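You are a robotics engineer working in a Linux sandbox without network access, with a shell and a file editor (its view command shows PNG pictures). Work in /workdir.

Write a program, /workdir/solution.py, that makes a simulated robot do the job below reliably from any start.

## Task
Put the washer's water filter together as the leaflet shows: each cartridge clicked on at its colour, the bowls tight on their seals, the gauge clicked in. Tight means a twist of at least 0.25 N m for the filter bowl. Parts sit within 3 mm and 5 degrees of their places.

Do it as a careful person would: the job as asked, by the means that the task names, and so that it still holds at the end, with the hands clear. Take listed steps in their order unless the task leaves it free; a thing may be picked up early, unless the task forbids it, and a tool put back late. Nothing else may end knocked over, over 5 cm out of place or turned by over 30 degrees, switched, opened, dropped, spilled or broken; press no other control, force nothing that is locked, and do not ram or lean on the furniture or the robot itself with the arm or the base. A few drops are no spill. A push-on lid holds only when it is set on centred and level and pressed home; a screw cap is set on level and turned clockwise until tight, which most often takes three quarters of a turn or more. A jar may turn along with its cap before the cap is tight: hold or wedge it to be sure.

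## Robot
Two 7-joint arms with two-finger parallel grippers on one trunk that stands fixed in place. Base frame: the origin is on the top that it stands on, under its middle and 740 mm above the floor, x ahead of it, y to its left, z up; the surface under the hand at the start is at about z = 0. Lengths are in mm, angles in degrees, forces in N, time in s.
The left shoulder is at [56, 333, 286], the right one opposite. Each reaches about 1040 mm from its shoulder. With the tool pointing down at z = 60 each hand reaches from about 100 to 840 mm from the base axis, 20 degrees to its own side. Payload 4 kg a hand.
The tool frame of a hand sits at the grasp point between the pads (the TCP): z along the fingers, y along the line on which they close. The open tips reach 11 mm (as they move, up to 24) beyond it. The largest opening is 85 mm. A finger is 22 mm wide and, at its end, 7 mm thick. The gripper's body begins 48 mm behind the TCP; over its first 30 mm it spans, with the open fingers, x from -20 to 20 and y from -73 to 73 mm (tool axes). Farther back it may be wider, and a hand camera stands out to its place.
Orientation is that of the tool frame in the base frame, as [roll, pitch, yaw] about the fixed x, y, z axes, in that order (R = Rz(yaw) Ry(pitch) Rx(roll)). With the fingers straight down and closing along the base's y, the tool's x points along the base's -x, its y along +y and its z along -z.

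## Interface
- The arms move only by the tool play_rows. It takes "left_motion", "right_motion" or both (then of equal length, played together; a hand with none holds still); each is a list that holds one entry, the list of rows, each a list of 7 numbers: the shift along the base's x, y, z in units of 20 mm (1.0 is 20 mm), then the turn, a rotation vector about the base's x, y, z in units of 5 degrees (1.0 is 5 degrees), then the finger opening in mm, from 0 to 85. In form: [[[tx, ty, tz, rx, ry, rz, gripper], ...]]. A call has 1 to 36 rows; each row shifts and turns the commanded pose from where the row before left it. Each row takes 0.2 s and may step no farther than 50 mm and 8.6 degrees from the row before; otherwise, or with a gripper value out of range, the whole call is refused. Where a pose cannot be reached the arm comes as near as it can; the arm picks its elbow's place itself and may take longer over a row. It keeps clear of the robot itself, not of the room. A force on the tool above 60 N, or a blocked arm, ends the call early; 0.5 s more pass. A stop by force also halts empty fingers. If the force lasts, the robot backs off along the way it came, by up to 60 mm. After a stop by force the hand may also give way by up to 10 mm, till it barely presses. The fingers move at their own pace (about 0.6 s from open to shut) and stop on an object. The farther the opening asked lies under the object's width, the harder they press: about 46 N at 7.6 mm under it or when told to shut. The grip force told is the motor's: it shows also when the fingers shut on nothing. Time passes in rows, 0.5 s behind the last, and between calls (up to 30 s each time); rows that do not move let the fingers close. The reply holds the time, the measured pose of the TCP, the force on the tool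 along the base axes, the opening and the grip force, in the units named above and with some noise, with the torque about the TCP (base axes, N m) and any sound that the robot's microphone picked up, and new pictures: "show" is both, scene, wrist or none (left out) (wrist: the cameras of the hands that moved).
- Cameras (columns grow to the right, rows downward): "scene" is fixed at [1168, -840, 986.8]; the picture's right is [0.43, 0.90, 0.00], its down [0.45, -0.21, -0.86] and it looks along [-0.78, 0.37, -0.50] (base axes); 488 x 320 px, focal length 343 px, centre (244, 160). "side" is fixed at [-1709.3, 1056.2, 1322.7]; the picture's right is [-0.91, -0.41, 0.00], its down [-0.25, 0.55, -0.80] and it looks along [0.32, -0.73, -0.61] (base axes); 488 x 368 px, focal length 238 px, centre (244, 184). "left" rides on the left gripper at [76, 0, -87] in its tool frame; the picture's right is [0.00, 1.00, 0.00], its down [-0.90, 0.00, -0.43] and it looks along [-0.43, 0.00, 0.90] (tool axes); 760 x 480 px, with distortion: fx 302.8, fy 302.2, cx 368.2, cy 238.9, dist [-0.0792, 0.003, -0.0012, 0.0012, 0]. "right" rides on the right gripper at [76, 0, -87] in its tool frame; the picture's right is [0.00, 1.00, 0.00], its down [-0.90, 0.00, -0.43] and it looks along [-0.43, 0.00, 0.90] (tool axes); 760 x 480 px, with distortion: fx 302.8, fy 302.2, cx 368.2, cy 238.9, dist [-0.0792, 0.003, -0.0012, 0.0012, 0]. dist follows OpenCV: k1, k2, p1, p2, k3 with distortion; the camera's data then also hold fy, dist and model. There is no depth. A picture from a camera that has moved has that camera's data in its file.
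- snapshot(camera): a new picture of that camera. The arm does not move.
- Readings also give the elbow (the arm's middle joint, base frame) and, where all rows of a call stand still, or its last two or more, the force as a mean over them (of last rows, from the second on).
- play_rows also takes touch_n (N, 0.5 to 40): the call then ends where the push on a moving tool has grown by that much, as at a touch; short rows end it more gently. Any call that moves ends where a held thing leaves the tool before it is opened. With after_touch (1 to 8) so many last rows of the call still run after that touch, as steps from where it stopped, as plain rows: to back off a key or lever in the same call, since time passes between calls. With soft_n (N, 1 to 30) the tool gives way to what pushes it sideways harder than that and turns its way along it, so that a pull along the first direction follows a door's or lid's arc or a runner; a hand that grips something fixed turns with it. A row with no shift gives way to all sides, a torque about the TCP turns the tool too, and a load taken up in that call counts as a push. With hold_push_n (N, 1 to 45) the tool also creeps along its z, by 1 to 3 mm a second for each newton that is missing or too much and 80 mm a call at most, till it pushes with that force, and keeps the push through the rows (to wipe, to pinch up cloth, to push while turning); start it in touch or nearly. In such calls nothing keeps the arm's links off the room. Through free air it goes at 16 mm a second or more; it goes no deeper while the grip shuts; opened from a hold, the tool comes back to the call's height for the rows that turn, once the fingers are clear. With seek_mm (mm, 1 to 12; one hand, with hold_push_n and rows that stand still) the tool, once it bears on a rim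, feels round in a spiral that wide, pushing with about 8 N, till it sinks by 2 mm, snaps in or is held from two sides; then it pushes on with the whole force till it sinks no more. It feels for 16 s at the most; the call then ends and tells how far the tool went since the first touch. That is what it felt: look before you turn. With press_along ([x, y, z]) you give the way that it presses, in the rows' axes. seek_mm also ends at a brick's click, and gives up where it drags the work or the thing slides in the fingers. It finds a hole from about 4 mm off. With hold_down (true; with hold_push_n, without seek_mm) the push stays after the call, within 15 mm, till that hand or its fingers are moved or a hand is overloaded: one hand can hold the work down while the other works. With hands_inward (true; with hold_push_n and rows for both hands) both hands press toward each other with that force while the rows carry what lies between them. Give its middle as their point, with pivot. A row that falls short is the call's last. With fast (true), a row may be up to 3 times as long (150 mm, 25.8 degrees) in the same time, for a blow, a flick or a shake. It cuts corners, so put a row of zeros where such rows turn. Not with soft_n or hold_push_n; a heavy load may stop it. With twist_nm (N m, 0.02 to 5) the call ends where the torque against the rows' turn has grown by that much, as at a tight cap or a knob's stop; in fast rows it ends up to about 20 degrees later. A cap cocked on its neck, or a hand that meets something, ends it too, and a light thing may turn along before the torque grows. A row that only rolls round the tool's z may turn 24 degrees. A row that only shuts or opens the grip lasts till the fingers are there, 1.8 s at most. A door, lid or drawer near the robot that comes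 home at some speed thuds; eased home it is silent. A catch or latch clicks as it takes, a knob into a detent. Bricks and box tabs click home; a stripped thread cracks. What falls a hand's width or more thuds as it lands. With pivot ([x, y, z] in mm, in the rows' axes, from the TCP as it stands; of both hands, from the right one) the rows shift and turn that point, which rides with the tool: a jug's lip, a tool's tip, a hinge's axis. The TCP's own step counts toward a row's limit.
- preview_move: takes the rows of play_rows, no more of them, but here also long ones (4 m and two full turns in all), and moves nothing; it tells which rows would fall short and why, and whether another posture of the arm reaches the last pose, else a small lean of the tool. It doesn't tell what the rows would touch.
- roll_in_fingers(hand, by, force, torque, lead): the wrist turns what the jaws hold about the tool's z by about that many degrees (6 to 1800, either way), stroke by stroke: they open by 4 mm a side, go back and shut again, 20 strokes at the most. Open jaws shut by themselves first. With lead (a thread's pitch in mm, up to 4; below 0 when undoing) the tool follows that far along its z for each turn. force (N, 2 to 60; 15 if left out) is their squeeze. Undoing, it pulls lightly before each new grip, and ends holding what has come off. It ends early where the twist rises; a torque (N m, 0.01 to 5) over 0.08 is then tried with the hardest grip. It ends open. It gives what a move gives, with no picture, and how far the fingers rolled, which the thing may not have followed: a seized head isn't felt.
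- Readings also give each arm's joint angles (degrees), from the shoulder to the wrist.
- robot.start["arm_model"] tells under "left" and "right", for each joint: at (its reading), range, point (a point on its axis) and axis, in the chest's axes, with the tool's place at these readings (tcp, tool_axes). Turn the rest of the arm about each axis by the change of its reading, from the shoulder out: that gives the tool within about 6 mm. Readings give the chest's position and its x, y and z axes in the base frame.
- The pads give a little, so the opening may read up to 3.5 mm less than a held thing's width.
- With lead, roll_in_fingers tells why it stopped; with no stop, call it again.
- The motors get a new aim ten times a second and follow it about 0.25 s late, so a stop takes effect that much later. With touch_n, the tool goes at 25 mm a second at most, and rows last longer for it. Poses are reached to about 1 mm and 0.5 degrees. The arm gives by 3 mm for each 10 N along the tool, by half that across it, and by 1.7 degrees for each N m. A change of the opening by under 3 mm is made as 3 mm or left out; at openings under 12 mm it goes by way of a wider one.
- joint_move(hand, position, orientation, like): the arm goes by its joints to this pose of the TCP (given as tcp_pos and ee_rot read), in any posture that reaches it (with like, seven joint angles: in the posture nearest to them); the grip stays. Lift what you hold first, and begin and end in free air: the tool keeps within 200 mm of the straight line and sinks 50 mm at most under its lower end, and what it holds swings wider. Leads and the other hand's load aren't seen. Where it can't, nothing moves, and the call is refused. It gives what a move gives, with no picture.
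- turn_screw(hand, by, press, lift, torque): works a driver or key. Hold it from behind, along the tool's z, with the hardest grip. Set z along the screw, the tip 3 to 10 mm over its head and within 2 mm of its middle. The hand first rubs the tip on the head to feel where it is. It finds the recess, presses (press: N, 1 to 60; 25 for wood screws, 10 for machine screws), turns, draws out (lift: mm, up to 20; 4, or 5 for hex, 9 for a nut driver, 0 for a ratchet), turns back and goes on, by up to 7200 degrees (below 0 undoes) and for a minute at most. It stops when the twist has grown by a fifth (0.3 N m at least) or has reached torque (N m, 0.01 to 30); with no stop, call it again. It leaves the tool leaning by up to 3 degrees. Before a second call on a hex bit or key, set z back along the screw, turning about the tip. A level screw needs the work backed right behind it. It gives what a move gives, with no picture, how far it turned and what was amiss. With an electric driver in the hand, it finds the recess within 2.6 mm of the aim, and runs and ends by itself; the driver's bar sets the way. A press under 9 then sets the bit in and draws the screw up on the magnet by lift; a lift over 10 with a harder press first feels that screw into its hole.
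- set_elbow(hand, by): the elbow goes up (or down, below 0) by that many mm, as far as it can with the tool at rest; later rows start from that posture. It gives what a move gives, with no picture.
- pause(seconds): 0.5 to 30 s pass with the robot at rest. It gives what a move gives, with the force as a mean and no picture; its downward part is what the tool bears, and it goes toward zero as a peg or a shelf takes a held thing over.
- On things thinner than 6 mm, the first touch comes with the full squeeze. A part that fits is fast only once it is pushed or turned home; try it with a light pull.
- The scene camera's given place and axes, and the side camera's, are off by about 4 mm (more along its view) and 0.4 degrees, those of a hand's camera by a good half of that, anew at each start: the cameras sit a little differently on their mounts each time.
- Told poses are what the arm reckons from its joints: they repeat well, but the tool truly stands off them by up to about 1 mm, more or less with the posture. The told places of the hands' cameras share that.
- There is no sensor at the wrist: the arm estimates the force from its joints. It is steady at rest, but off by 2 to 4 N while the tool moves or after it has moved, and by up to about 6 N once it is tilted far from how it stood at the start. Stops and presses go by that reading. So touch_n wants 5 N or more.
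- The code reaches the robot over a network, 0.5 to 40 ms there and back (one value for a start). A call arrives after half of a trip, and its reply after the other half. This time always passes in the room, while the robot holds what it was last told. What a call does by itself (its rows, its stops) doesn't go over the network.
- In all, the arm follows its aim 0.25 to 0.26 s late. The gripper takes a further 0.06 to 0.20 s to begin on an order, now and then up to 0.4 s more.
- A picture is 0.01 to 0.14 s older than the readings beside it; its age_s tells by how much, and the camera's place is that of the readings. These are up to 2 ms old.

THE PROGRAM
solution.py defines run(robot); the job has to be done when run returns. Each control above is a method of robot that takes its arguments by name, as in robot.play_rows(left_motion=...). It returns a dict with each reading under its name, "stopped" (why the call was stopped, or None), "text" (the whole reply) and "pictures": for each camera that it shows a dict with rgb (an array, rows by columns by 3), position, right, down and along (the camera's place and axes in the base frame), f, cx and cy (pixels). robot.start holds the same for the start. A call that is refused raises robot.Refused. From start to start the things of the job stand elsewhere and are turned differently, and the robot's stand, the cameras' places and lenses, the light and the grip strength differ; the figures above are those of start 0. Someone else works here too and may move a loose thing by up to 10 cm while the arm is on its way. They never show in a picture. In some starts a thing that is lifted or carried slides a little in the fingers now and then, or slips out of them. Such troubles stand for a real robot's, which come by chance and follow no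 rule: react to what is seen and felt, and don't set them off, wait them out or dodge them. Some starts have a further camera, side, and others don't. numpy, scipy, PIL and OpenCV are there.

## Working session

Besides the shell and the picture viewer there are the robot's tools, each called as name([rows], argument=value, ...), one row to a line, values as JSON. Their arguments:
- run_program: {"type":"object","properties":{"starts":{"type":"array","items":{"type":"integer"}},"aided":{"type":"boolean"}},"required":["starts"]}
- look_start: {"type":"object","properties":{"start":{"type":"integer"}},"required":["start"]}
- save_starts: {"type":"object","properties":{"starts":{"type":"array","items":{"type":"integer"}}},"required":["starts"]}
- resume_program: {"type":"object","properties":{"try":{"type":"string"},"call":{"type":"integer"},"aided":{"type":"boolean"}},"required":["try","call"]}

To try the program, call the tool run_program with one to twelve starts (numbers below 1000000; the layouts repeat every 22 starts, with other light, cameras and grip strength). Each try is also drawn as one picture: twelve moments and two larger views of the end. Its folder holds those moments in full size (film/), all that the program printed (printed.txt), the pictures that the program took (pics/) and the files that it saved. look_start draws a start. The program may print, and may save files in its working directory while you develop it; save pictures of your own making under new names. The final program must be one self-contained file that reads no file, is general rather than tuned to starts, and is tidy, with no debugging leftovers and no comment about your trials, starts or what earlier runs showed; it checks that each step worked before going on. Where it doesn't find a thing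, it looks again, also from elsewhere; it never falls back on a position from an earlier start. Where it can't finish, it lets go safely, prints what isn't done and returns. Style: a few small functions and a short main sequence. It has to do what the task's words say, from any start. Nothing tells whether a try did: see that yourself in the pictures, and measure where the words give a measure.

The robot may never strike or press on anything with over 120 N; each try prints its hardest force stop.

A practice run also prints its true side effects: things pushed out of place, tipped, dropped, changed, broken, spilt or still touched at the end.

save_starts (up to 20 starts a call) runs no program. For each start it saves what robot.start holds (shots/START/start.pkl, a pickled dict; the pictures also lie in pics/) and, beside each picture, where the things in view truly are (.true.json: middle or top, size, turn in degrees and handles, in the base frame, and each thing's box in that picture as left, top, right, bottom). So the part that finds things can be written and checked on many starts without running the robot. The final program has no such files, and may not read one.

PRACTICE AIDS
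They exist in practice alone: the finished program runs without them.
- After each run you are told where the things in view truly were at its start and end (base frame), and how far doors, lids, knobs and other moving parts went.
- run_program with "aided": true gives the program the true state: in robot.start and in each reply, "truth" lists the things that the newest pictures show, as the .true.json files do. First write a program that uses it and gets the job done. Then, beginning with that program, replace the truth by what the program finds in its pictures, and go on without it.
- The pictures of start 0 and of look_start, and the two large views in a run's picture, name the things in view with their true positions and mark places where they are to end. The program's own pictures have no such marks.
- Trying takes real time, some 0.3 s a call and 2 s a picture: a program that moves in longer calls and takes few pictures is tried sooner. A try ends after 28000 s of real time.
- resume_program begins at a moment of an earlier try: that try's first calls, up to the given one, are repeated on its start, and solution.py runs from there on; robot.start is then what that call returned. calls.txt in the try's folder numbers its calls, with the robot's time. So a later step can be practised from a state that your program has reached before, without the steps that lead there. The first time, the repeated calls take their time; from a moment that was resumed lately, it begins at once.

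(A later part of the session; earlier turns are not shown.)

```bash
cd /workdir && cat src/e_arm.py src/f_motion.py
```

```text
# ---------------------------------------------------------------- the robot's body

CAMERA_AT = np.array([76.0, 0, -87])
MAST = [Cylinder(np.array([0.0, 0, 50]), UP, 62, 60), Box(np.array([-30.0, 0, 90]), np.eye(3), (90, 35, 30)),
        Rod(np.array([-30.0, 0, 100]), np.array([-115.0, 0, 900]), 30)]
DRYING_RACK = Box(np.array([720.0, 340, 900]), np.eye(3), (490, 120, 240))
ROOM = np.array([[-260, -780, -100], [760, 780, 900]])


def tip_reach(opening):
    """How far the fingertips stand out beyond the TCP; they swing on an arc."""
    return np.sqrt(57.15 ** 2 - (opening / 2 - 5.2) ** 2) - 32.8


def finger_balls(opening):
    """Balls (x, y, z, radius in the tool frame) that fill the two fingers."""
    balls = [(x, 4, 4, 4) for x in (-7, 0, 7)]
    balls += [(x, out, depth, radius) for x in (-5, 5) for out, depth, radius in
              ((6, 11, 6), (7, 19, 7), (7, 28, 7), (9, 37, 9), (21, 47, 12), (8, 52, 12))]
    return np.array([(x, side * (opening / 2 + out), tip_reach(opening) - depth, radius)
                     for side in (-1, 1) for x, out, depth, radius in balls])


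def body_balls(opening):
    """Balls that fill the gripper's linkage, its housing and its camera, with a margin."""
    balls = [(0, side * y, z, radius) for side in (-1, 1) for y, z, radius in
             ((34 + opening / 3, -50, 19), (52, -72, 21), (50, -90, 22), (22, -70, 23))]
    balls += [(x, y, -61, 13) for x in (-9, 9) for y in (-11, 11)]
    balls += [(0, 0, -102, 44), (0, 0, -140, 50), (-40, 0, -94, 22), (-40, 0, -114, 22),
              (50, 0, -106, 18), (78, -12, -94, 24), (78, 12, -94, 24), (62, -25, -155, 27), (62, 25, -155, 27)]
    return np.array(balls, float)


def hand_balls(opening):
    return np.vstack([finger_balls(opening), body_balls(opening)])


def mask_balls(opening):
    """Balls that cover what the hand hides of its own camera's picture."""
    linkage = [(x, side * y, z, radius) for x in (-8, 8) for side in (-1, 1) for y, z, radius in
               ((25 + opening * 0.45, -45, 11), (42 + opening / 5, -58, 12), (54, -72, 14), (10 + opening / 3, -52, 12))]
    palm = [(x, y, z, 13) for x, z in ((8, -58), (20, -74)) for y in (-24, -8, 8, 24)]
    return np.vstack([finger_balls(opening) + [0, 0, 0, 2], linkage, palm])


def euler_zyz(turns, sign):
    middle = sign * np.arccos(np.clip(turns[..., 2, 2], -1, 1))
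    first = np.arctan2(sign * turns[..., 1, 2], sign * turns[..., 0, 2])
    last = np.arctan2(sign * turns[..., 2, 1], -sign * turns[..., 2, 0])
    return np.degrees(np.stack([first, middle, last], -1))


class Chain:
    """Kinematics of one arm. Every method takes arrays of postures or poses."""

    def __init__(self, start, side):
        model, chest = start["arm_model"][side], np.array(start["chest axes"])
        self.at, self.limits = np.array(model["at"]), np.array(model["range"])
        self.points = np.array(model["point"]) @ chest + start["chest position"]
        self.axes = unit(np.array(model["axis"]) @ chest)
        self.tcp, self.tool = read_pose(start, side)
        points, axes, tcp, tool = self.forward(np.zeros(7))
        self.base = frame(UP, axes[1])
        self.signs = np.sign([axes[j] @ self.base[:, 1 if j % 2 else 2] for j in range(7)])
        self.shoulder = np.r_[points[0, :2], points[1, 2]]
        self.upper, self.fore, self.hand = np.diff([points[1, 2], points[3, 2], points[5, 2], tcp[2]])
        self.flange = self.base.T @ tool
        self.column = Rod(self.shoulder * [1, 1, 0], self.shoulder, 55)
        self.base_solids = [self.column, Rod(self.shoulder - 40 * UP, self.shoulder, 72)]

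    def forward(self, joints):
        """Joint points, joint axes, TCP and tool frame."""
        total, shift, points, axes = np.eye(3), np.zeros(joints.shape[:-1] + (3,)), [], []
        for j in range(7):
            points.append(total @ self.points[j] + shift)
            total = total @ turn(self.axes[j], joints[..., j] - self.at[j])
            axes.append(total @ self.axes[j])
            shift = points[-1] - total @ self.points[j]
        return np.stack(points, -2), np.stack(axes, -2), total @ self.tcp + shift, total @ self.tool

    def follow(self, joints, place, tool):
        """The least change of posture that reaches a pose, and how far it still falls short."""
        for step in range(5):
            points, axes, tcp, now = self.forward(joints)
            error = np.concatenate([(place - tcp) / 300, np.radians(rotvec(tool @ flipped(now)))], -1)
            if step == 4:
                return joints, 300 * norm(error)
            rates = np.concatenate([np.cross(axes, tcp[..., None, :] - points) / 300, axes], -1)
            pull = np.linalg.solve(flipped(rates) @ rates + 1e-4 * np.eye(6), error[..., None])
            joints = joints + np.clip(np.degrees(rates @ pull)[..., 0], -20, 20)

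    def postures(self, places, tools, swivels=range(-80, 81, 20)):
        """Elbow-up postures that face the poses, as (index of the pose, joint angles)."""
        reach = (places - self.hand * tools[:, :, 2] - self.shoulder) @ self.base
        bend = (dot(reach, reach) - self.upper ** 2 - self.fore ** 2) / (2 * self.upper * self.fore)
        index = np.flatnonzero(np.abs(bend) < 0.99)
        bend, line = np.degrees(np.arccos(bend[index])), unit(reach[index])
        inner = self.upper * UP + self.fore * turn(Y, bend) @ UP
        level = unit(np.cross(UP, line))
        found = []
        for swivel, lean in product(np.radians(swivels), (1, -1)):
            hinge = np.cos(swivel) * level + np.sin(swivel) * np.cross(line, level)
            upper = frame(line, hinge) @ flipped(frame(inner, Y))
            rest = flipped(self.base @ upper @ turn(Y, bend)) @ tools[index] @ self.flange.T
            found.append(np.c_[euler_zyz(upper, lean), bend, euler_zyz(rest, 1)] * self.signs)
        index, joints = np.tile(index, len(found)), np.vstack(found)
        keep = (self.slack(joints) > 0) & (np.abs(joints[:, 2]) < 110) & (joints[:, 1] > -25)
        return index[keep], joints[keep]

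    def slack(self, joints):
        """Degrees left to the nearest joint limit; the stretched elbow counts as one."""
        room = np.minimum(joints - self.limits[:, 0], self.limits[:, 1] - joints)
        return np.minimum(room.min(-1), np.abs(joints[..., 3]) - 12)

    def rods(self, joints):
        points, _, tcp, tool = self.forward(joints)
        camera = tcp + tool @ CAMERA_AT
        return [self.column, Rod(points[1], points[3], 62),
                Rod(points[3], points[5], 58), Rod(points[5], tcp, 60), Rod(points[6], camera, 40)]

    def balls(self, joints, on_tool):
        """Centres and radii of balls that fill the links, followed by those that ride on the tool."""
        points, _, tcp, tool = self.forward(joints)
        path = np.concatenate([points[..., [1, 3, 5], :], (tcp - 170 * tool[..., 2])[..., None, :]], -2)
        shares = np.linspace(0.2, 1, 5)[:, None]
        links = [path[..., [j], :] + shares * (path[..., [j + 1], :] - path[..., [j], :]) for j in range(3)]
        centres = np.concatenate(links + [tcp[..., None, :] + on_tool[:, :3] @ flipped(tool)], -2)
        return centres, np.r_[np.repeat([62, 56, 50], 5), on_tool[:, 3]]

    def freedom(self, centres, radii):
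        """Least gap that these balls keep to the arm's own column and upper arm, and to the bounds of the room."""
        own = (self.column.distance(centres) - radii)[..., 6:].min(-1)
        upper = (norm(centres[..., 13:, None, :] - centres[..., None, :4, :]).min(-1) - radii[13:] - 50).min(-1)
        walls = (np.minimum(centres - ROOM[0], ROOM[1] - centres).min(-1) - radii).min(-1)
        return np.minimum(np.minimum(own, upper), walls)

    def clearance(self, joints, solids, on_tool):
        centres, radii = self.balls(joints, on_tool)
        return np.minimum(clearance(centres, radii, solids), self.freedom(centres, radii))


def read_pose(reply, side):
    turned = Rotation.from_euler("xyz", reply[side + "_ee_rot"], degrees=True)
    return np.array(reply[side + "_tcp_pos"], float), turned.as_matrix()


# ---------------------------------------------------------------- moving an arm

JOINT_WEIGHTS = np.array([1, 1.3, 1, 1, 0.6, 0.7, 0.3])
DOWN = np.diag([-1.0, 1.0, -1.0])


class Router:
    """Finds a way by the joints between two postures that keeps clear of the solids, with the tool within bounds."""

    def __init__(self, limb, ends, solids, balls, bounds, rng):
        self.limb, self.ends, self.solids, self.balls, self.rng = limb, np.array(ends), solids, balls, rng
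        self.gaps, self.slack = limb.clearance(self.ends, solids, balls) - 3, min(limb.slack(self.ends).min(), 5)
        places = limb.forward(self.ends)[2]
        self.bounds = span(np.minimum(bounds[0], places.min(0) - 40), np.maximum(bounds[1], places.max(0) + 40))

    def allowed(self, joints):
        """Which postures are free. Near its ends a way may be as narrow as they are."""
        away = norm((joints[:, None] - self.ends) * JOINT_WEIGHTS)
        wanted = np.minimum((self.gaps + np.maximum(away - 12, 0) / 2).min(-1), 20)
        free = (self.limb.slack(joints) >= self.slack) & (self.bounds.distance(self.limb.forward(joints)[2]) < 0)
        return free & (self.limb.clearance(joints, self.solids, self.balls) > wanted)

    def is_free(self, first, last):
        return self.allowed(np.linspace(first, last, int(np.abs(last - first).max() / 3) + 2)).all()

    def stations(self):
        """The two ends, followed by free postures between them and by free ones that point the tool down."""
        places = self.bounds.centre + self.rng.uniform(-1, 1, (300, 3)) * self.bounds.half
        upright = self.limb.postures(places, np.tile(DOWN, (300, 1, 1)))[1]
        upright[:, 6] = self.ends[:, 6].mean()
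        shares = np.clip(self.rng.uniform(-0.4, 1.4, (500, 1)), 0, 1)
        scatter = self.rng.normal(size=(500, 7)) * self.rng.uniform(3, 25, (500, 1))
        joints = np.vstack([upright, self.ends[0] + shares * (self.ends[1] - self.ends[0]) + scatter])
        return np.vstack([self.ends, joints[self.allowed(joints)]])

    def shortest(self, stations):
        """The shortest chain of stations; only the links that come into question are checked."""
        lengths, checked = cdist(stations * JOINT_WEIGHTS, stations * JOINT_WEIGHTS) ** 1.5, set()
        near = lengths.argsort(1).argsort(1) < 16
        lengths *= near | near.T
        while True:
            onward, path = dijkstra(lengths, indices=1, return_predecessors=True)[1], [0]
            if onward[0] < 0:
                raise Setback("no free way for the arm")
            while path[-1] != 1:
                path.append(onward[path[-1]])
            links = set(zip(path, path[1:]))
            blocked = [(i, j) for i, j in links - checked if not self.is_free(stations[i], stations[j])]
            if not blocked:
                return list(stations[path])
            checked |= links
            for i, j in blocked:
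                lengths[i, j] = lengths[j, i] = 0

    def route(self):
        if self.is_free(*self.ends):
            return [self.ends[1]]
        rest = self.shortest(self.stations())
        route = [rest.pop(0)]
        while rest:
            skip = next((i for i in range(len(rest) - 1, 0, -1) if self.is_free(route[-1], rest[i])), 0)
            route, rest = route + [rest[skip]], rest[skip + 1:]
        return route[1:]


class Arm:
    """One arm with its gripper and its camera. held is the part in the fingers, in the tool's frame."""

    def __init__(self, robot, side):
        self.robot, self.side, self.chain = robot, side, Chain(robot.start, side)
        self.mount, self.opening, self.held, self.parked = np.zeros(6), 85, None, False
        self.read(robot.start)
        self.free_height, self.up, self.misses = self.place[2], UP, []

    def read(self, reply):
        self.place, self.tool = read_pose(reply, self.side)
        self.joints, self.width, self.squeeze, self.torque = (
            np.array(reply[f"{self.side}_{name}"]) for name in ("joint angles", "width", "gripper_force", "ft_torque"))
        self.stopped, self.text = reply.get("stopped"), reply.get("text", "")

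    def call(self, control, **arguments):
        try:
            self.read(control(**arguments))
        except self.robot.Refused as refusal:
            raise Setback(f"refused: {refusal}") from None
        emptied = "left the tool" in (self.stopped or "")
        self.stopped = None if emptied else self.stopped
        if self.held and (emptied or self.width < 2):
            kind, self.held = self.held.kind, None
            raise Setback(f"the {kind} slipped out of the fingers")

    @property
    def part(self):
        """The held part in the base frame."""
        return replace(self.held, centre=self.place + self.tool @ self.held.centre, axes=self.tool @ self.held.axes)

    def hold(self, part):
        self.held = replace(part, centre=(part.centre - self.place) @ self.tool, axes=self.tool.T @ part.axes)

    def balls(self):
        return np.vstack([hand_balls(self.width)] + ([self.held.balls()] if self.held else []))

    def foreign(self, solids):
        return [solid for solid in solids if all(solid is not own for own in self.chain.base_solids)]

    def view(self):
        picture, balls = self.robot.snapshot(camera=self.side)["pictures"][self.side], mask_balls(self.width)
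        return View(picture, self.mount, np.c_[self.place + balls[:, :3] @ self.tool.T, balls[:, 3]])

    def play(self, shift, swing, count, **options):
        """Shift and turn the tool in so many equal rows."""
        row = [float(value) for value in (*shift / count / 20, *swing / count / 5, self.opening)]
        self.call(self.robot.play_rows, **{self.side + "_motion": [[row] * count]}, **options)

    def stay(self, count=2, **options):
        self.play(np.zeros(3), np.zeros(3), count, **options)

    def roll(self, angle, step, **options):
        """Turn the upright tool about its own axis."""
        self.play(np.zeros(3), angle * UP, int(abs(angle) / step) + 1, **options)

    def grip(self, opening):
        self.opening = opening
        self.stay()

    def let_go(self, opening):
        self.held = None
        self.grip(min(opening, 85))

    def move(self, place, tool=None, step=25, **options):
        """Go straight to a pose."""
        shift, swing = place - self.place, np.zeros(3) if tool is None else rotvec(tool @ self.tool.T)
        self.play(shift, swing, int(np.clip(np.ceil(max(norm(shift) / step, norm(swing) / 8)), 1, 36)), **options)

    def settle(self, place, tool=None, within=0.7):
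        """Go straight to a pose through free air and take out what the arm misses it by."""
        for _ in range(3):
            self.move(place, tool, **({"touch_n": 12} if place[2] < self.place[2] - 8 else {}))
            if self.stopped:
                raise Setback(self.stopped)
            if norm(place - self.place) < within:
                return
        if norm(place - self.place) > within + 3:
            raise Setback("the arm does not reach its aim")

    def lower(self, place, tool=None, touch=7):
        """Go down to a place till something is touched; gives how far above it the tool ends."""
        for _ in range(2):
            self.move(place, tool, step=5, touch_n=touch)
            if not self.stopped or self.place[2] - place[2] < 10:
                break
        return self.place[2] - place[2]

    def rise(self):
        """Go back up the way the tool came down, to the height where the last travel ended."""
        if self.place[2] < self.free_height - 5:
            self.settle(self.place + (self.free_height - self.place[2]) * self.up / self.up[2], within=6)

    def travel(self, goal, solids, bounds, rng):
        """Go by the joints to a posture. After a refusal the hops are shorter and the bounds wider."""
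        balls = self.balls()
        for attempt in range(4):
            router = Router(self.chain, [self.joints, goal], solids, balls, bounds + 60 * attempt * np.array([[-1], [1]]), rng)
            try:
                for joints in router.route():
                    for share in np.arange(np.abs(joints - self.joints)[:6].max() // (45 / (1 + attempt)) + 1, 0, -1):
                        self.swing_to(self.joints + (joints - self.joints) / share)
                return
            except Setback:
                if attempt == 3 or self.stopped or len(balls) != len(self.balls()):
                    raise

    def swing_to(self, joints):
        place, tool = self.chain.forward(joints)[2:]
        self.call(self.robot.joint_move, hand=self.side, position=place.tolist(), like=joints.tolist(),
                  orientation=Rotation.from_matrix(tool).as_euler("xyz", degrees=True).tolist())
        self.free_height, self.up = self.place[2], UP
        if self.stopped or np.abs(self.joints - joints).max() > 30:
            raise Setback(self.stopped or "the arm took another posture")
```

```bash
cd /workdir && cat src/j_main.py
```

```text
# ---------------------------------------------------------------- handling the parts

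def find_again(part, view, within):
    seen = fit(part, [view], (5, 5, 1e-3, 1e-3, 1e-3, 6 if part.lies else 1e-3))
    if seen.match < 0.35 or norm(seen.centre - part.centre) > within:
        raise Setback(f"the {part.kind} is not where it was")
    return seen


def check_surroundings(scene, place, view):
    """Parts start to roll when another one on their board is touched."""
    for part in scene.loose if scene.stirred else ():
        if norm(part.centre - place) < 200 and len(trace(part, view, 2)[0]) > 24:
            find_again(part, view, 4)
    scene.stirred = False


def pick_up(scene, part, way):
    arm, seen = scene.go(way), part
    place, tool = (way.place - part.centre) @ part.axes, part.axes.T @ way.tool
    for height in (60, 50):
        view = arm.view()
        check_surroundings(scene, way.place, view)
        seen = find_again(seen, view, 10)
        arm.settle(seen.at(place) + height * arm.up, seen.axes @ tool, within=1)
    scene.stirred = True
    short = arm.lower(seen.at(place), touch=5 if part.kind == "ring" else 7)
    if short > (3.5 if part.kind == "ring" else 10):
        raise Setback(f"something is in the way to the {part.kind}")
    if arm.stopped and part.kind != "ring":
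        arm.move(arm.place + 0.8 * UP)
    arm.grip(0)
    width = 6 if part.kind == "ring" else 2 * SIZES[part.kind][int(way.opening == 85)]
    if abs(arm.width - width) > 3.8:
        raise Setback(f"the fingers missed the {part.kind}")
    arm.hold(seen)
    if part.kind != "ring":
        arm.held = between_pads(arm.held)
    scene.loose.remove(part)
    arm.rise()
    measure_held(arm, arm.view())


def between_pads(held):
    """The pads centre a rigid part and square it up."""
    axis = held.axis * (Y if abs(held.axis[1]) > 0.7 else X + UP)
    return replace(held, centre=held.centre * (X + UP), axes=frame_about(unit(axis)))


def measure_held(arm, view):
    """A ring shifts as it is pinched. Other parts stay as they were taken unless the picture shows that they slid."""
    ring = arm.held.kind == "ring"
    spread = np.array((3, 2, 3, 6, 6, 6) if ring else (4, 0.6, 4, 0.5, 6, 0.5))
    still = 0 if ring else fit(arm.part, [view], spread / 12, arm.tool, reaches=(2, 1.5, 1.5)).match
    slid = fit(arm.part, [view], spread, arm.tool)
    if slid.match < 0.6:
        slid = refine(slid, [view], 2 * spread, 12, arm.tool)
    if slid.match > max(0.4, still + 0.15):
        arm.hold(slid)


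def lined_up(scene, arm, step):
    """The tool's pose that holds the part upright just above its seat."""
    axis = arm.part.axis
    tool = from_rotvec(unit(np.cross(axis, UP)) * angle_between(axis, UP)) @ arm.tool
    place = entry_pose(scene, step).centre - tool @ arm.held.centre
    if step.kind == "ring":
        inner_finger = finger_balls(14)[finger_balls(14)[:, 1] * arm.held.centre[1] > 0]
        place[2] += max(ENTRY["ring"] - lowest_point(place, tool, inner_finger), 0)
    return place, tool


def bring_to_entry(scene, arm, step):
    for height in (15, 0):
        view = arm.view()
        measure_held(arm, view)
        scene.measure_head([view], arm.part)
        place, tool = lined_up(scene, arm, step)
        arm.settle(np.r_[place[:2], max(arm.place[2], place[2] + height)], tool)
        if arm.lower(place + height * UP) > 8:
            raise Setback(f"something is in the way of the {step.kind}")


def feel_in(arm, step):
    """Press the held part onto its seat, feeling for that where the part bears on a rim; tells whether it went on."""
    for count, pressing in ((10, {"hold_push_n": 8}), (3, {"hold_push_n": PUSH[step.kind], "seek_mm": 5})):
        arm.stay(count, press_along=[0, 0, -1], **pressing)
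        step.clicked = "snap" in arm.text
        if arm.part.foot[2] < WELL_ON[step.kind]:
            return True
    return arm.part.foot[2] < ENTRY[step.kind] - SINK[step.kind] / 2 + 1


def set_on(scene, arm, step):
    opening = 14 if step.kind == "ring" else arm.width + 10
    scene.go(cheapest(mounts(scene, [arm], step, held_grasp(arm, opening)).values(), f"bring the {step.kind} to the head"))
    for _ in range(2):
        bring_to_entry(scene, arm, step)
        step.placed = step.kind == "ring" or feel_in(arm, step)
        if step.placed:
            arm.let_go(opening)
        arm.rise()
        if step.placed:
            return
    raise Setback(f"the {step.kind} did not go on")


def put_down(scene, arm, poses):
    """Put the held part down in the first of the poses that the arm can reach."""
    opening = min(arm.width + 10, 85)
    for pose in poses:
        for way in put_downs(scene, [arm], arm.held, pose, held_grasp(arm, opening)).values():
            scene.go(way)
            arm.settle(way.place + 40 * arm.up, way.tool, within=3)
            set_down(scene, arm, way.place - 4 * UP)
            return
    raise Setback(f"there is no room to put the {arm.held.kind} down")


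def set_down(scene, arm, place):
    arm.lower(place)
    scene.loose.append(arm.part)
    arm.let_go(arm.width + 10)
    arm.rise()


def draw_out(scene, part):
    """Draw a part a little way into the open, with the shut fingertips on its top or in its hole."""
    solids, sides = scene.solids(part), spokes(16)
    cramped = sum(np.exp(-solid.distance(part.balls()[:, :3] + 20 * sides[:, None]) / 15).mean(1) for solid in solids)
    side = sides[np.argmin(cramped * scene.rng.uniform(0.9, 1.1, len(sides)))]
    top = part.centre + (2 if part.kind == "ring" else part.centre[2] - part.lowest) * UP - 7 * side
    tools = np.array([[frame(-UP - lean * side, sign * np.cross(UP, side)) for lean, sign in product((0, 0.5, 1.1), (1, -1))]])
    way = cheapest(find_ways(scene.arms, top - tip_reach(0) * tools[..., 2], tools, [0], solids, -5).values(), f"take the {part.kind}")
    arm = scene.go(way)
    place = way.place + find_again(part, arm.view(), 10).centre - part.centre
    arm.settle(place + 30 * arm.up, way.tool, within=1)
    arm.lower(place - 15 * UP)
    arm.move(arm.place + (45 if part.kind == "ring" else 32) * side, step=3, hold_push_n=7, press_along=[0, 0, -1])
    arm.rise()


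def ways_down(scene, place, opening, step):
    """Ways to bring an upright hand down to a place at a step's seat, one for each turn of the wrist."""
    places = np.tile(place, (len(SPINS), 1, 1))
    return find_ways(scene.arms, places, (SPINS @ DOWN)[:, None], [opening] * len(SPINS), scene.solids(step, give=4))


def ways_onto(scene, step, height, opening):
    return ways_down(scene, scene.head.at(step.spot) + height * UP, opening, step)


def centre_over(scene, way, step, height):
    """Bring the open or shut fingers to just above a height over a seat; gives that place."""
    arm = scene.go(way)
    scene.measure_head([arm.view()])
    place = scene.head.at(step.spot) + height * UP
    arm.settle(place + 40 * UP, way.tool, within=1)
    return place


def feel_top(scene, step, opening=0):
    """Lower the fingertips onto a part; gives the arm and the height that its tool has when the part is home."""
    height = SEAT_HEIGHT[step.kind] + SIZES[step.kind][1] + tip_reach(opening)
    way = cheapest(ways_onto(scene, step, height, opening).values(), f"touch the {step.kind}")
    way.arm.lower(centre_over(scene, way, step, height) - 6 * UP)
    step.placed = -4 < way.arm.place[2] - height < 14
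    if not step.placed:
        raise Setback(f"the {step.kind} is not on its seat")
    return way.arm, height


def leave_if_home(arm, height, step):
    if arm.place[2] > height + 2.5:
        raise Setback(f"the {step.kind} has not gone home")
    arm.rise()


def press_home(scene, step):
    """Push a cartridge or the gauge down till it clicks, or with more than any click takes."""
    arm, height = feel_top(scene, step)
    arm.stay(8, hold_push_n=45)
    if not step.clicked and "snap" not in arm.text:
        arm.move(arm.place - 4 * UP, step=0.5)
    leave_if_home(arm, height, step)


def free_roll(scene, step, way, sign):
    """How far the tool can roll from a way's pose, anticlockwise (1) or clockwise (-1) as seen from above."""
    arm, solids = way.arm, way.arm.foreign(scene.solids(step, give=4))
    joints = arm.chain.follow(way.hover, way.place, way.tool)[0]
    for angle in range(0, 135, 15):
        joints, miss = arm.chain.follow(joints, way.place, turn(UP, sign * (angle + 15)) @ way.tool)
        if miss > 1 or arm.chain.slack(joints) < 12 or arm.chain.clearance(joints, solids, hand_balls(way.opening)) < 4:
            return angle
    return 135


def screw_tight(scene, step):
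    """Turn a bowl clockwise, stroke by stroke, with a grip that slips before the thread comes to harm."""
    height = SEAT_HEIGHT["bowl"] + SIZES["bowl"][1] + 5
    ways = sorted(ways_onto(scene, step, height, 66).values(), key=lambda way: way.cost + abs(way.hover[6]) / 8)[:8]
    rolls = {way: (free_roll(scene, step, way, 1), free_roll(scene, step, way, -1)) for way in ways}
    for way in ways:
        way.cost -= sum(rolls[way]) / 4
    way = cheapest(ways, "turn the bowl")
    arm, back, stroke = way.arm, rolls[way][0], sum(rolls[way])
    place, squeeze = centre_over(scene, way, step, height), 3.5
    if arm.lower(place) > 5:
        raise Setback("something is in the way to the bowl")
    start = turn(UP, back) @ way.tool
    for _ in range(1700 // max(stroke, 60) + 3):
        arm.roll(back, 22)
        arm.settle(place, start)
        arm.grip(2 * SIZES["bowl"][0] - squeeze)
        if arm.width < arm.opening + 1.5:
            step.placed = False
            raise Setback("the bowl is not on its seat")
        arm.roll(-stroke, 12, hold_push_n=8, twist_nm=0.35)
        held_up, twist = arm.stopped or arm.place[2] > place[2] - stroke / 360, twist_at_rest(arm)
        if twist > TIGHT:
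            arm.rise()
            return leave_if_home(*feel_top(scene, step), step)
        squeeze += 1.5 * bool(held_up)
        place[2] = max(min(arm.place[2], place[2]), height - 9)
        back = (rotvec(start @ arm.tool.T)[2] + 20) % 360 - 20
    set_on_anew(scene, arm, step)
    raise Setback("the bowl did not come tight")


def set_on_anew(scene, arm, step):
    """Pull lightly at a bowl. If it has missed its thread and comes off, set it on again."""
    arm.grip(0)
    arm.hold(step.seat(scene.head))
    arm.move(arm.place + 15 * UP, step=1.5, touch_n=8)
    step.placed = bool(arm.stopped)
    if step.placed:
        return arm.let_go(66)
    arm.rise()
    set_on(scene, arm, step)


def twist_at_rest(arm):
    """Turn on by a little, let go, and give the twist that the bowl stood."""
    arm.roll(-6, 1.7)
    loaded = arm.torque[2]
    arm.stay()
    loaded = max(loaded, arm.torque[2])
    arm.grip(66)
    arm.stay()
    return loaded - arm.torque[2]


def look_at_ring(scene, step):
    """Look down on a neck; gives the directions in which a ring shows on its top, and those around its foot."""
    view = scene.go(cheapest(ways_onto(scene, step, SPIGOT_TOP + 30, 14).values(), "look at the ring")).view()
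    scene.measure_head([view])
    top, foot = (view.look_up(view.tones, scene.head.at(step.spot) + tube(radius, [height], 36)) @ RED
                 for radius, height in ((20.5, NECK_TOP), (26, BLOCK_TOP + 3)))
    return [spokes(36)[redness > top.min() + 0.3] for redness in (top, foot)]


def nudge_ring(scene, step, low_side):
    """Push the low side of a ring that hangs on its neck towards the neck, so that the high side slips off."""
    place = scene.head.at(step.spot) + 45 * low_side + (BLOCK_TOP + 1.5 + tip_reach(0)) * UP
    way = cheapest(ways_down(scene, place, 0, step).values(), "nudge the ring")
    arm = scene.go(way)
    arm.settle(place + 15 * UP, way.tool)
    if arm.lower(place, touch=5) < 3:
        arm.move(place - 14 * low_side, step=1, touch_n=5)
        arm.move(arm.place + 4 * low_side)
    arm.rise()


def seat_ring(scene, step):
    """Nudge a ring till it is clear of its neck's top, then press it flat with the fingers astride the neck."""
    for _ in range(4):
        on_top, around = look_at_ring(scene, step)
        if len(on_top) < 2:
            break
        nudge_ring(scene, step, -unit(on_top.mean(0)))
    step.placed = len(on_top) < 2 and len(around) > 10
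    if not step.placed:
        raise Setback("the ring is not on its seat")
    arm, height = feel_top(scene, step, 50)
    if arm.place[2] > height + 1.5:
        arm.stay(5, hold_push_n=12)
    leave_if_home(arm, height, step)


# ---------------------------------------------------------------- the job

def fit_next_part(scene):
    step = next((step for step in scene.open_steps() if step.placed), None)
    if step is None:
        if scene.open_steps()[0].kind in CARTRIDGES:
            find_holes(scene)
        part, way, step = choose(scene)
        if not way:
            draw_out(scene, part)
            raise Setback(f"the {part.kind} could not be taken where it lay")
        pick_up(scene, part, way)
        if isinstance(step, Thing):
            return put_down(scene, way.arm, chain([step], resting_poses(scene, part)))
        set_on(scene, way.arm, step)
    {"ring": seat_ring, "bowl": screw_tight}.get(step.kind, press_home)(scene, step)
    step.done = True


def clear_hands(scene):
    """After a setback: let go of what is fixed, go up, and put down what is still held."""
    for arm in scene.arms:
        if not arm.held and arm.squeeze > 5 and arm.width > 2:
            arm.let_go(arm.width + 10)
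        arm.rise()
        if arm.held:
            put_down(scene, arm, resting_poses(scene, arm.held))


def withdraw(scene):
    for arm in scene.arms:
        with suppress(Setback):
            clear_hands(scene)
        with suppress(Setback):
            if arm.held:
                set_down(scene, arm, arm.place - arm.part.lowest * UP)
            if not arm.parked:
                scene.park(arm)


def assemble(scene):
    clear_hands(scene)
    scene.survey()
    for _ in range(20):
        if not scene.open_steps():
            return
        fit_next_part(scene)
    raise Setback("the parts have only been moved about")


def run(robot):
    scene, setbacks = Scene(robot), []
    while setbacks.count(scene.undone()) < 8:
        try:
            assemble(scene)
            break
        except Exception as setback:
            print("Setback:", setback)
            setbacks.append(scene.undone())
            if scene.last_way:
                scene.last_way.arm.misses.append(scene.last_way)
    withdraw(scene)
    print("Not done: " + ", ".join(scene.undone()) if scene.undone() else "The filter is assembled.")
```

```bash
cd /workdir && cat src/a_head.py src/h_scene.py src/i_steps.py
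```

```text
"""Assemble the water filter: seals, cartridges, bowls and gauge, in the leaflet's order.

Lengths are in mm and angles in degrees, all in the robot's base frame unless said otherwise.
"""
from contextlib import suppress
from copy import copy
from dataclasses import dataclass, replace
from itertools import chain, product

import cv2
import numpy as np
from scipy import ndimage
from scipy.sparse.csgraph import dijkstra
from scipy.spatial.distance import cdist
from scipy.spatial.transform import Rotation

X, Y, UP = np.eye(3)


class Setback(Exception):
    """A step did not work; the scene has to be looked at again."""


# ---------------------------------------------------------------- geometry

def norm(v):
    return np.linalg.norm(v, axis=-1)


def unit(v):
    v = np.asarray(v, float)
    return v / np.maximum(norm(v), 1e-9)[..., None]


def dot(a, b):
    return np.einsum("...i,...i", a, b)


def apply(turns, v):
    return np.einsum("...ij,...j->...i", turns, v)


def flipped(turns):
    return np.swapaxes(turns, -1, -2)


def turn(axis, degrees):
    """Rotation matrices about one axis, for any array of angles."""
    cross = np.cross(np.eye(3), axis)
    angle = np.radians(degrees)[..., None, None]
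    return np.eye(3) + np.sin(angle) * cross + (1 - np.cos(angle)) * (cross @ cross)


def rotvec(turns):
    return Rotation.from_matrix(turns.reshape(-1, 3, 3)).as_rotvec(degrees=True).reshape(turns.shape[:-1])


def from_rotvec(v):
    return Rotation.from_rotvec(v, degrees=True).as_matrix()


def frame(z, y):
    """Frames with the given z axis and a y axis as near to the given one as can be."""
    z, y = np.broadcast_arrays(unit(z), y)
    x = unit(np.cross(y, z))
    return np.stack([x, np.cross(z, x), z], -1)


def frame_about(z):
    return frame(z, Y if abs(z[1]) < 0.8 else X)


def heading(degrees):
    return turn(UP, degrees) @ X


def angle_between(a, b):
    return np.degrees(np.arccos(np.clip(dot(unit(a), unit(b)), -1, 1)))


@dataclass
class Box:
    centre: np.ndarray
    axes: np.ndarray
    half: tuple

    def distance(self, points):
        out = np.abs((points - self.centre) @ self.axes) - self.half
        return norm(np.maximum(out, 0)) + np.minimum(out.max(-1), 0)


@dataclass
class Cylinder:
    centre: np.ndarray
    axis: np.ndarray
    radius: float
    half: float

    def distance(self, points):
        offset = points - self.centre
        along = offset @ self.axis
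        side = np.sqrt(np.maximum(dot(offset, offset) - along ** 2, 0)) - self.radius
        end = np.abs(along) - self.half
        return np.hypot(np.maximum(side, 0), np.maximum(end, 0)) + np.minimum(np.maximum(side, end), 0)


@dataclass
class Rod:
    start: np.ndarray
    end: np.ndarray
    radius: float

    def distance(self, points):
        span, offset = self.end - self.start, points - self.start
        share = np.clip(offset @ span / (span @ span), 0, 1)
        return norm(offset - share[..., None] * span) - self.radius


def clearance(points, radii, solids):
    """Least gap between a set of balls (last but one axis) and the solids or the table."""
    gap = points[..., 2]
    for solid in solids:
        gap = np.minimum(gap, solid.distance(points))
    return (gap - radii).min(-1)


# ---------------------------------------------------------------- the scene

UNSURVEYED = [span((0, -700, -30), (600, 700, 130)), span((530, -700, 0), (730, 700, 270))]
TABLE_END = span((590, -900, -99), (900, 900, 99))
LOW_THINGS = span((60, -700, -30), (700, 700, 85))
OUTLOOKS = {"left": [(300, 400, 0), (290, 230, 0), (250, 50, 0), (330, 50, 180), (350, 230, 180), (350, 400, 180)],
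            "right": [(290, -480, 0), (280, -300, 0), (250, -110, 0), (330, -110, 180), (350, -300, 180), (350, -480, 180)]}
LEAST_MATCH = {"head": 0.5, "leaflet": 0.55, "ring": 0.5, "bowl": 0.56, "gauge": 0.62, **dict.fromkeys(CARTRIDGES, 0.6)}
SEAT_HEIGHT = {"ring": 38, "bowl": 85, "gauge": 29.5, **dict.fromkeys(CARTRIDGES, 75)}


@dataclass(eq=False)
class Step:
    kind: str
    spot: np.ndarray
    placed: bool = False
    clicked: bool = False
    done: bool = False

    def seat(self, head, above=0):
        return Thing(self.kind, head.at(self.spot) + (SEAT_HEIGHT[self.kind] + above) * UP, head.axes)


class Scene:
    """What is known of the table, and the two arms that move about over it."""

    def __init__(self, robot):
        self.arms = [Arm(robot, side) for side in OUTLOOKS]
        self.rng, self.surveys = np.random.default_rng(0), 0
        self.head, self.views, self.loose, self.phases, self.last_way = None, [], [], [], None
        self.table_sides, self.leaflet, self.standing, self.cloth = (-800, 460), [], UNSURVEYED, []
        self.rails, self.stirred, self.last_seen = np.zeros(3), False, []

    def room(self):
        return MAST + [DRYING_RACK] + ironing_solids(self.table_sides[1]) + [solid for arm in self.arms for solid in arm.chain.base_solids]

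    def fitted(self, without=None):
        return [step.seat(self.head, 0 if step.done else 4) for step in chain(*self.phases) if step.placed and step is not without]

    def solids(self, without=None, give=0):
        """Everything that is in the way. Loose parts and cloth may be brushed by so many mm."""
        fitted = [part.solid() for part in self.fitted(without)]
        loose = [part.solid(give) for part in self.loose if part is not without]
        cloth = [replace(heap, radius=heap.radius - 4 * give) for heap in self.cloth]
        return self.room() + self.standing + (head_solids(self.head) if self.head else []) + fitted + loose + cloth

    def open_steps(self):
        return next(filter(None, ([step for step in phase if not step.done] for phase in self.phases)), [])

    def undone(self):
        return [step.kind for step in chain(*self.phases) if not step.done] if self.phases else ["everything"]

    def other(self, arm):
        return self.arms[arm is self.arms[0]]

    def travel(self, arm, goal):
        """A held part is carried low and over the table."""
        other, (right, left) = self.other(arm), self.table_sides
        bounds = [(120, right + 100, 0), (500, left - 100, 300)] if arm.held else [(50, -700, 0), (560, 640, 430)]
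        arm.parked = False
        arm.travel(goal, arm.foreign(self.solids()) + [LOW_THINGS] + other.chain.rods(other.joints), np.array(bounds), self.rng)

    def park(self, arm, rods=()):
        """Take an arm to its own side, away from the rods and the other arm, with its elbow low if the rack is there."""
        other, outward = self.other(arm), np.sign(arm.chain.shoulder[1])
        spots = lattice((-40, 120, 280, 400, 480), outward * np.array([400, 480, 560, 630]), (220, 290, 380))
        joints = arm.chain.postures(np.repeat(spots, 4, 0), np.tile(SPINS[::6] @ DOWN, (len(spots), 1, 1)))[1]
        room = arm.chain.clearance(joints, arm.foreign(self.solids()), body_balls(85))
        gap = clearance(*arm.chain.balls(joints, WRIST_BALLS), [*rods, *other.chain.rods(other.joints)])
        ducked = arm.chain.forward(joints)[0][:, 3, 2] < DRYING_RACK.centre[2] - DRYING_RACK.half[2] - 85
        costs = 100 * np.exp(-gap / 40) + 200 * np.exp(-room / 12) + 25 * np.exp(-arm.chain.slack(joints) / 8)
        costs += norm((joints - arm.joints) * JOINT_WEIGHTS) / 25 - 12 * ducked * (outward > 0)
        self.travel(arm, joints[costs.argmin()])
        arm.parked = True

    def go(self, way):
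        """Bring the way's arm to where it hovers, with the other arm out of its way."""
        self.last_way, other, rods = way, self.other(way.arm), way.arm.chain.rods(way.hover)
        if not other.parked or clearance(*other.chain.balls(other.joints, WRIST_BALLS), rods) < 60:
            self.park(other, rods)
        if way.opening != way.arm.opening and not way.arm.held:
            way.arm.grip(way.opening)
        self.travel(way.arm, way.hover)
        way.arm.up = way_up(way.tool)
        return way.arm

    def uncovered(self, head, views, held=None):
        """The pictures without the parts that hide the head."""
        covers = [step.seat(head, 4) for step in chain(*self.phases[1:]) if step.placed]
        balls = [ball for thing in covers + ([held] if held and held.kind != "ring" else []) for ball in thing.balls()]
        return [view.without(balls) for view in views]

    def find_head(self, views, volumes):
        heads = search("head", views, volumes, spread=FLAT)
        if not self.phases:
            return [calibrate(head, views, [arm.mount for arm in self.arms]) for head in heads]
        heads = [(head, self.uncovered(head, views)) for head in heads + [self.head]]
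        return [refine(fit(head, bare, FLAT), bare, FLAT, 3) for head, bare in heads]

    def measure_head(self, views, held=None):
        """Follow the head, which is loose and may have shifted."""
        views = self.uncovered(self.head, views, held)
        head = fit(self.head, views, (3, 3, 1e-3, 1e-3, 1e-3, 1), reaches=(4, 3, 2, 2, 1.5))
        if head.match < 0.7:
            shifted = refine(head, views, np.array((10, 10, 1e-3, 1e-3, 1e-3, 3)), 12)
            head = shifted if shifted.match > max(head.match + 0.2, 0.75) else head
        if head.match > 0.55:
            self.head = head
        elif head.match < 0.3 and sum(len(trace(head, view, 2)[0]) for view in views) > 70:
            raise Setback("the head is not where it was")

    def look_round(self):
        """Pictures of the whole table; every further round takes them from other places."""
        self.last_seen = [replace(part, directed=False) for part in self.loose + self.last_seen][:20]
        self.standing, self.loose, self.views, self.stirred = UNSURVEYED + self.leaflet, [], [], False
        for arm in self.arms:
            for x, y, yaw in OUTLOOKS[arm.side] + self.rng.uniform(-1, 1, (6, 3)) * [45, 60, 30] * (self.surveys > 0):
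                places, tools = np.array([[[x, y, 250], [x + 40, y, 280]]]), np.array([[turn(UP, yaw) @ DOWN] * 2])
                for way in find_ways([arm], places, tools, [85], self.solids(), rise=0).values():
                    self.views.append(self.go(way).view())
        self.surveys += 1

    def find_leaflet(self, views, volumes):
        for guess in candidates("leaflet", volumes, [TABLE_END])[:1]:
            leaflet = fit(guess, views, (4, 3, 1e-3, 1e-3, 1e-3, 1.5))
            if guess.match > 0.45 and leaflet.match > LEAST_MATCH["leaflet"]:
                self.leaflet = leaflet_solids(leaflet)
        if self.leaflet:
            self.standing = self.leaflet
        elif self.surveys < 3:
            raise Setback("the leaflet was not found")

    def survey(self):
        self.look_round()
        self.read_table(self.views)

    def read_table(self, views):
        head = max(self.find_head(views, cue_volumes(views)), key=lambda head: head.match, default=None)
        if not head or head.match < LEAST_MATCH["head"]:
            raise Setback("the head was not found")
        self.head = head
        views = [view.without([ball for part in self.fitted() for ball in part.balls()]) for view in views]
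        volumes = cue_volumes(views)
        if not self.phases:
            self.table_sides = table_sides(volumes)
            self.phases = [[Step(kind, neck) for kind, neck in zip(kinds, NECKS)]
                           for kinds in (["ring"] * 3, label_order(head, views), ["bowl"] * 3)] + [[Step("gauge", PORT)]]
        self.find_leaflet(views, volumes)
        beyond = [span((-900, self.table_sides[1], -99), (900, 2000, 900)), span((-900, -2000, -99), (900, self.table_sides[0], 900))]
        self.cloth = laundry(volumes, self.standing + [around_head(head)]) or self.cloth
        self.clearings = clearings(volumes, beyond)
        self.find_parts(views, volumes, self.room() + self.standing + self.cloth + beyond)
        row = [part.centre for part in self.loose if on_rails(part)]
        if len(row) > 1 and not self.rails.any():
            self.rails = unit(row[1] - row[0])

    def find_parts(self, views, volumes, taken):
        """Look for all parts that are still wanted. One that is on its seat already counts as placed."""
        steps = [step for step in chain(*self.phases) if not step.placed]
        for kind in dict.fromkeys(step.kind for step in steps):
            wanted = [step for step in steps if step.kind == kind]
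            due = [step for step in wanted if step in self.open_steps()]
            likely = [part for part in self.last_seen if part.kind == kind]
            likely += [step.seat(self.head, 6) for step in due if kind == "bowl"]
            for part in search(kind, views, volumes, len(wanted), taken + head_solids(self.head) * (kind != "ring"), likely=likely):
                seats = [step for step in due if stands_on(part, step.seat(self.head))]
                if part.match > LEAST_MATCH[kind] and seats:
                    seats[0].placed = True
                elif part.match > LEAST_MATCH[kind]:
                    self.loose.append(levelled(part))


def on_rails(part):
    return part.kind == "ring" and part.axis[2] > 0.99 and abs(part.lowest - RAIL_TOP) < 3


def stands_on(part, seat):
    if part.kind == "ring":
        return norm(part.centre - seat.centre) < 22
    return norm(part.centre - seat.centre) < 13 and abs(part.axis[2]) > 0.98


def levelled(part):
    """A part that nearly lies or stands on its support does so exactly; a ring has no wrong way up."""
    part = part.reversed() if part.kind == "ring" and part.axis[2] < 0 else part
    for axis in (UP, -UP, unit(part.axis * [1, 1, 0])):
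        if angle_between(part.axis, axis) < (6 if axis[2] else 3.5) and axis.any():
            return replace(part, axes=frame(axis, part.axes[:, 1]))
    return part


# ---------------------------------------------------------------- what to take next, and how

ENTRY = {"ring": NECK_TOP + 1.5, "bowl": NECK_TOP + 4, "gauge": PORT_TOP + 4, **dict.fromkeys(CARTRIDGES, SPIGOT_TOP + 4)}
SINK = {"ring": -12, "bowl": 8, "gauge": 14, **dict.fromkeys(CARTRIDGES, 24)}
WELL_ON = {"bowl": NECK_TOP - 1.5, "gauge": PORT_TOP - 5, **dict.fromkeys(CARTRIDGES, SPIGOT_TOP - 15)}
PUSH = {"bowl": 10, "gauge": 20, **dict.fromkeys(CARTRIDGES, 25)}
TIGHT, AWKWARD = 0.42, 60


def in_sight(point, eyes, solids):
    rays = point + np.linspace(15, 150, 10)[:, None] * unit(eyes - point)[..., None, :]
    return clearance(rays, 0, solids) > 12


def hole_vote(scene, cartridge, views):
    """Above zero where the pictures show that the cartridge's foot is its open end, below where its top is."""
    vote = 0
    for sign, way in ((1, cartridge), (-1, cartridge.reversed())):
        shade = hole_shade(way, [view for view in views if in_sight(way.foot, view.eye, scene.solids(cartridge))])
        vote += 0 if shade is None else sign * (shade - 0.15)
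    return vote


def look_at_ends(scene, cartridge):
    ways, sight = [], frame(np.array([-0.15, 0, 1]), Y)
    for end in (cartridge, cartridge.reversed()):
        sides = unit(np.vstack([UP + slant * spokes(24) for slant in (0.5, 0.9, 1.3)]))
        sides = sides[(angle_between(sides, -end.axis) < 58) & in_sight(end.foot, end.foot + sides, scene.solids(cartridge))]
        if len(sides):
            tools = frame(-sides, Y)[:, None] @ SPINS[::2] @ sight.T
            places = end.foot + 190 * sides[:, None] - tools @ CAMERA_AT
            ways += find_ways(scene.arms, places, tools, [85] * len(sides), scene.solids(), floor=105, rise=0).values()
    return scene.go(cheapest(ways, "look at the cartridge's ends")).view() if ways else None


def find_holes(scene):
    """Turn each loose cartridge's frame so that its open end is its foot."""
    for part in scene.loose:
        if part.kind in CARTRIDGES and not part.directed:
            vote = hole_vote(scene, part, scene.views)
            if abs(vote) < 0.09 and (view := look_at_ends(scene, part)):
                vote += 2 * hole_vote(scene, part, [view])
            part.axes, part.directed = (part if vote > 0 else part.reversed()).axes, vote != 0


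def picks(scene, part, pose, grasps):
    """Ways to take a part that lies in the given pose. Only beside the rails may a finger go lower than a ring."""
    places, tools = grasps.around(pose)
    floor = np.clip(pose.lowest, 0, 9) + 2.5
    if part.kind == "ring":
        floor = pose.lowest - 1 - 6 * on_rails(pose) * (np.abs(tools[..., 1] @ scene.rails) < 0.45)
    return find_ways(scene.arms, places, tools, grasps.openings, scene.solids(part, give=4), floor)


def entry_pose(scene, step):
    return step.seat(scene.head, ENTRY[step.kind] + SIZES[step.kind][1] - SEAT_HEIGHT[step.kind])


def mounts(scene, arms, step, grasps):
    """Ways to set a part on its seat."""
    places, tools = grasps.around(entry_pose(scene, step))
    return find_ways(arms, places - SINK[step.kind] * UP, tools, grasps.openings, scene.solids(give=4))


def put_downs(scene, arms, part, pose, grasps):
    return find_ways(arms, *grasps.around(pose), grasps.openings, scene.solids(part), -10 if part.kind == "ring" else 0)


def resting_poses(scene, part):
    """Poses in which a part could be put down on bare table, the roomiest first."""
    radius, half = SIZES[part.kind]
    spots = scene.clearings
    room = np.min([solid.distance(spots + 20 * UP) for solid in scene.solids(part)], 0)
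    merit = np.minimum(room, 110) - np.abs(spots[:, 0] - 350) / 5 - np.abs(spots[:, 1]) / 15 + scene.rng.normal(size=len(spots)) * 8
    for spot in spots[[i for i in np.argsort(-merit) if room[i] > 55][:8]]:
        yield Thing(part.kind, spot + half * UP, np.eye(3))
        if part.kind != "ring":
            yield from (Thing(part.kind, spot + radius * UP, axes) for axes in lying(90))


def cheapest_pair(first, second, grasps):
    """The cost of the best grasp that serves at both places, and its way at the first."""
    pairs = [(way.cost + second[key].cost + grasps.costs[key[1]], way) for key, way in first.items() if key in second]
    return min(pairs, key=lambda pair: pair[0], default=(np.inf, None))


def choose(scene):
    """The part to take next, the way to it, and its step, or else a pose from which it can be taken for that.

    The way is None where there is none.
    A part that has fallen onto the head goes first. Lying parts are preferred, since they may roll while others are taken.
    """
    steps, choices = {step.kind: step for step in reversed(scene.open_steps())}, []
    parts = [part for part in scene.loose if part.kind in steps]
    parts = [part for part in parts if around_head(scene.head).distance(part.centre) < 0] or parts
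    for step in (steps[kind] for kind in dict.fromkeys(part.kind for part in parts)):
        grasps = grasps_of(step.kind)
        onto = mounts(scene, scene.arms, step, grasps)
        for part in (part for part in parts if part.kind == step.kind):
            ways = picks(scene, part, part, grasps)
            known = part.directed or part.kind not in CARTRIDGES
            choices.append((*cheapest_pair(ways, onto if known else {}, grasps), part, step, ways, onto, grasps))
    if not choices:
        raise Setback(f"the {scene.open_steps()[0].kind} was not found")
    cost, way, part, step, *_ = min(choices, key=lambda choice: choice[0] - 8 * choice[2].lies)
    for _, _, loose, _, ways, onto, grasps in choices if cost > AWKWARD else ():
        for pose in resting_poses(scene, loose) if ways else ():
            first, detour = cheapest_pair(ways, put_downs(scene, scene.arms, loose, pose, grasps), grasps)
            if first < cost - 20 and cheapest_pair(picks(scene, loose, pose, grasps), onto, grasps)[0] < min(60, cost - 20):
                return loose, detour, pose
    return part, way, step
```

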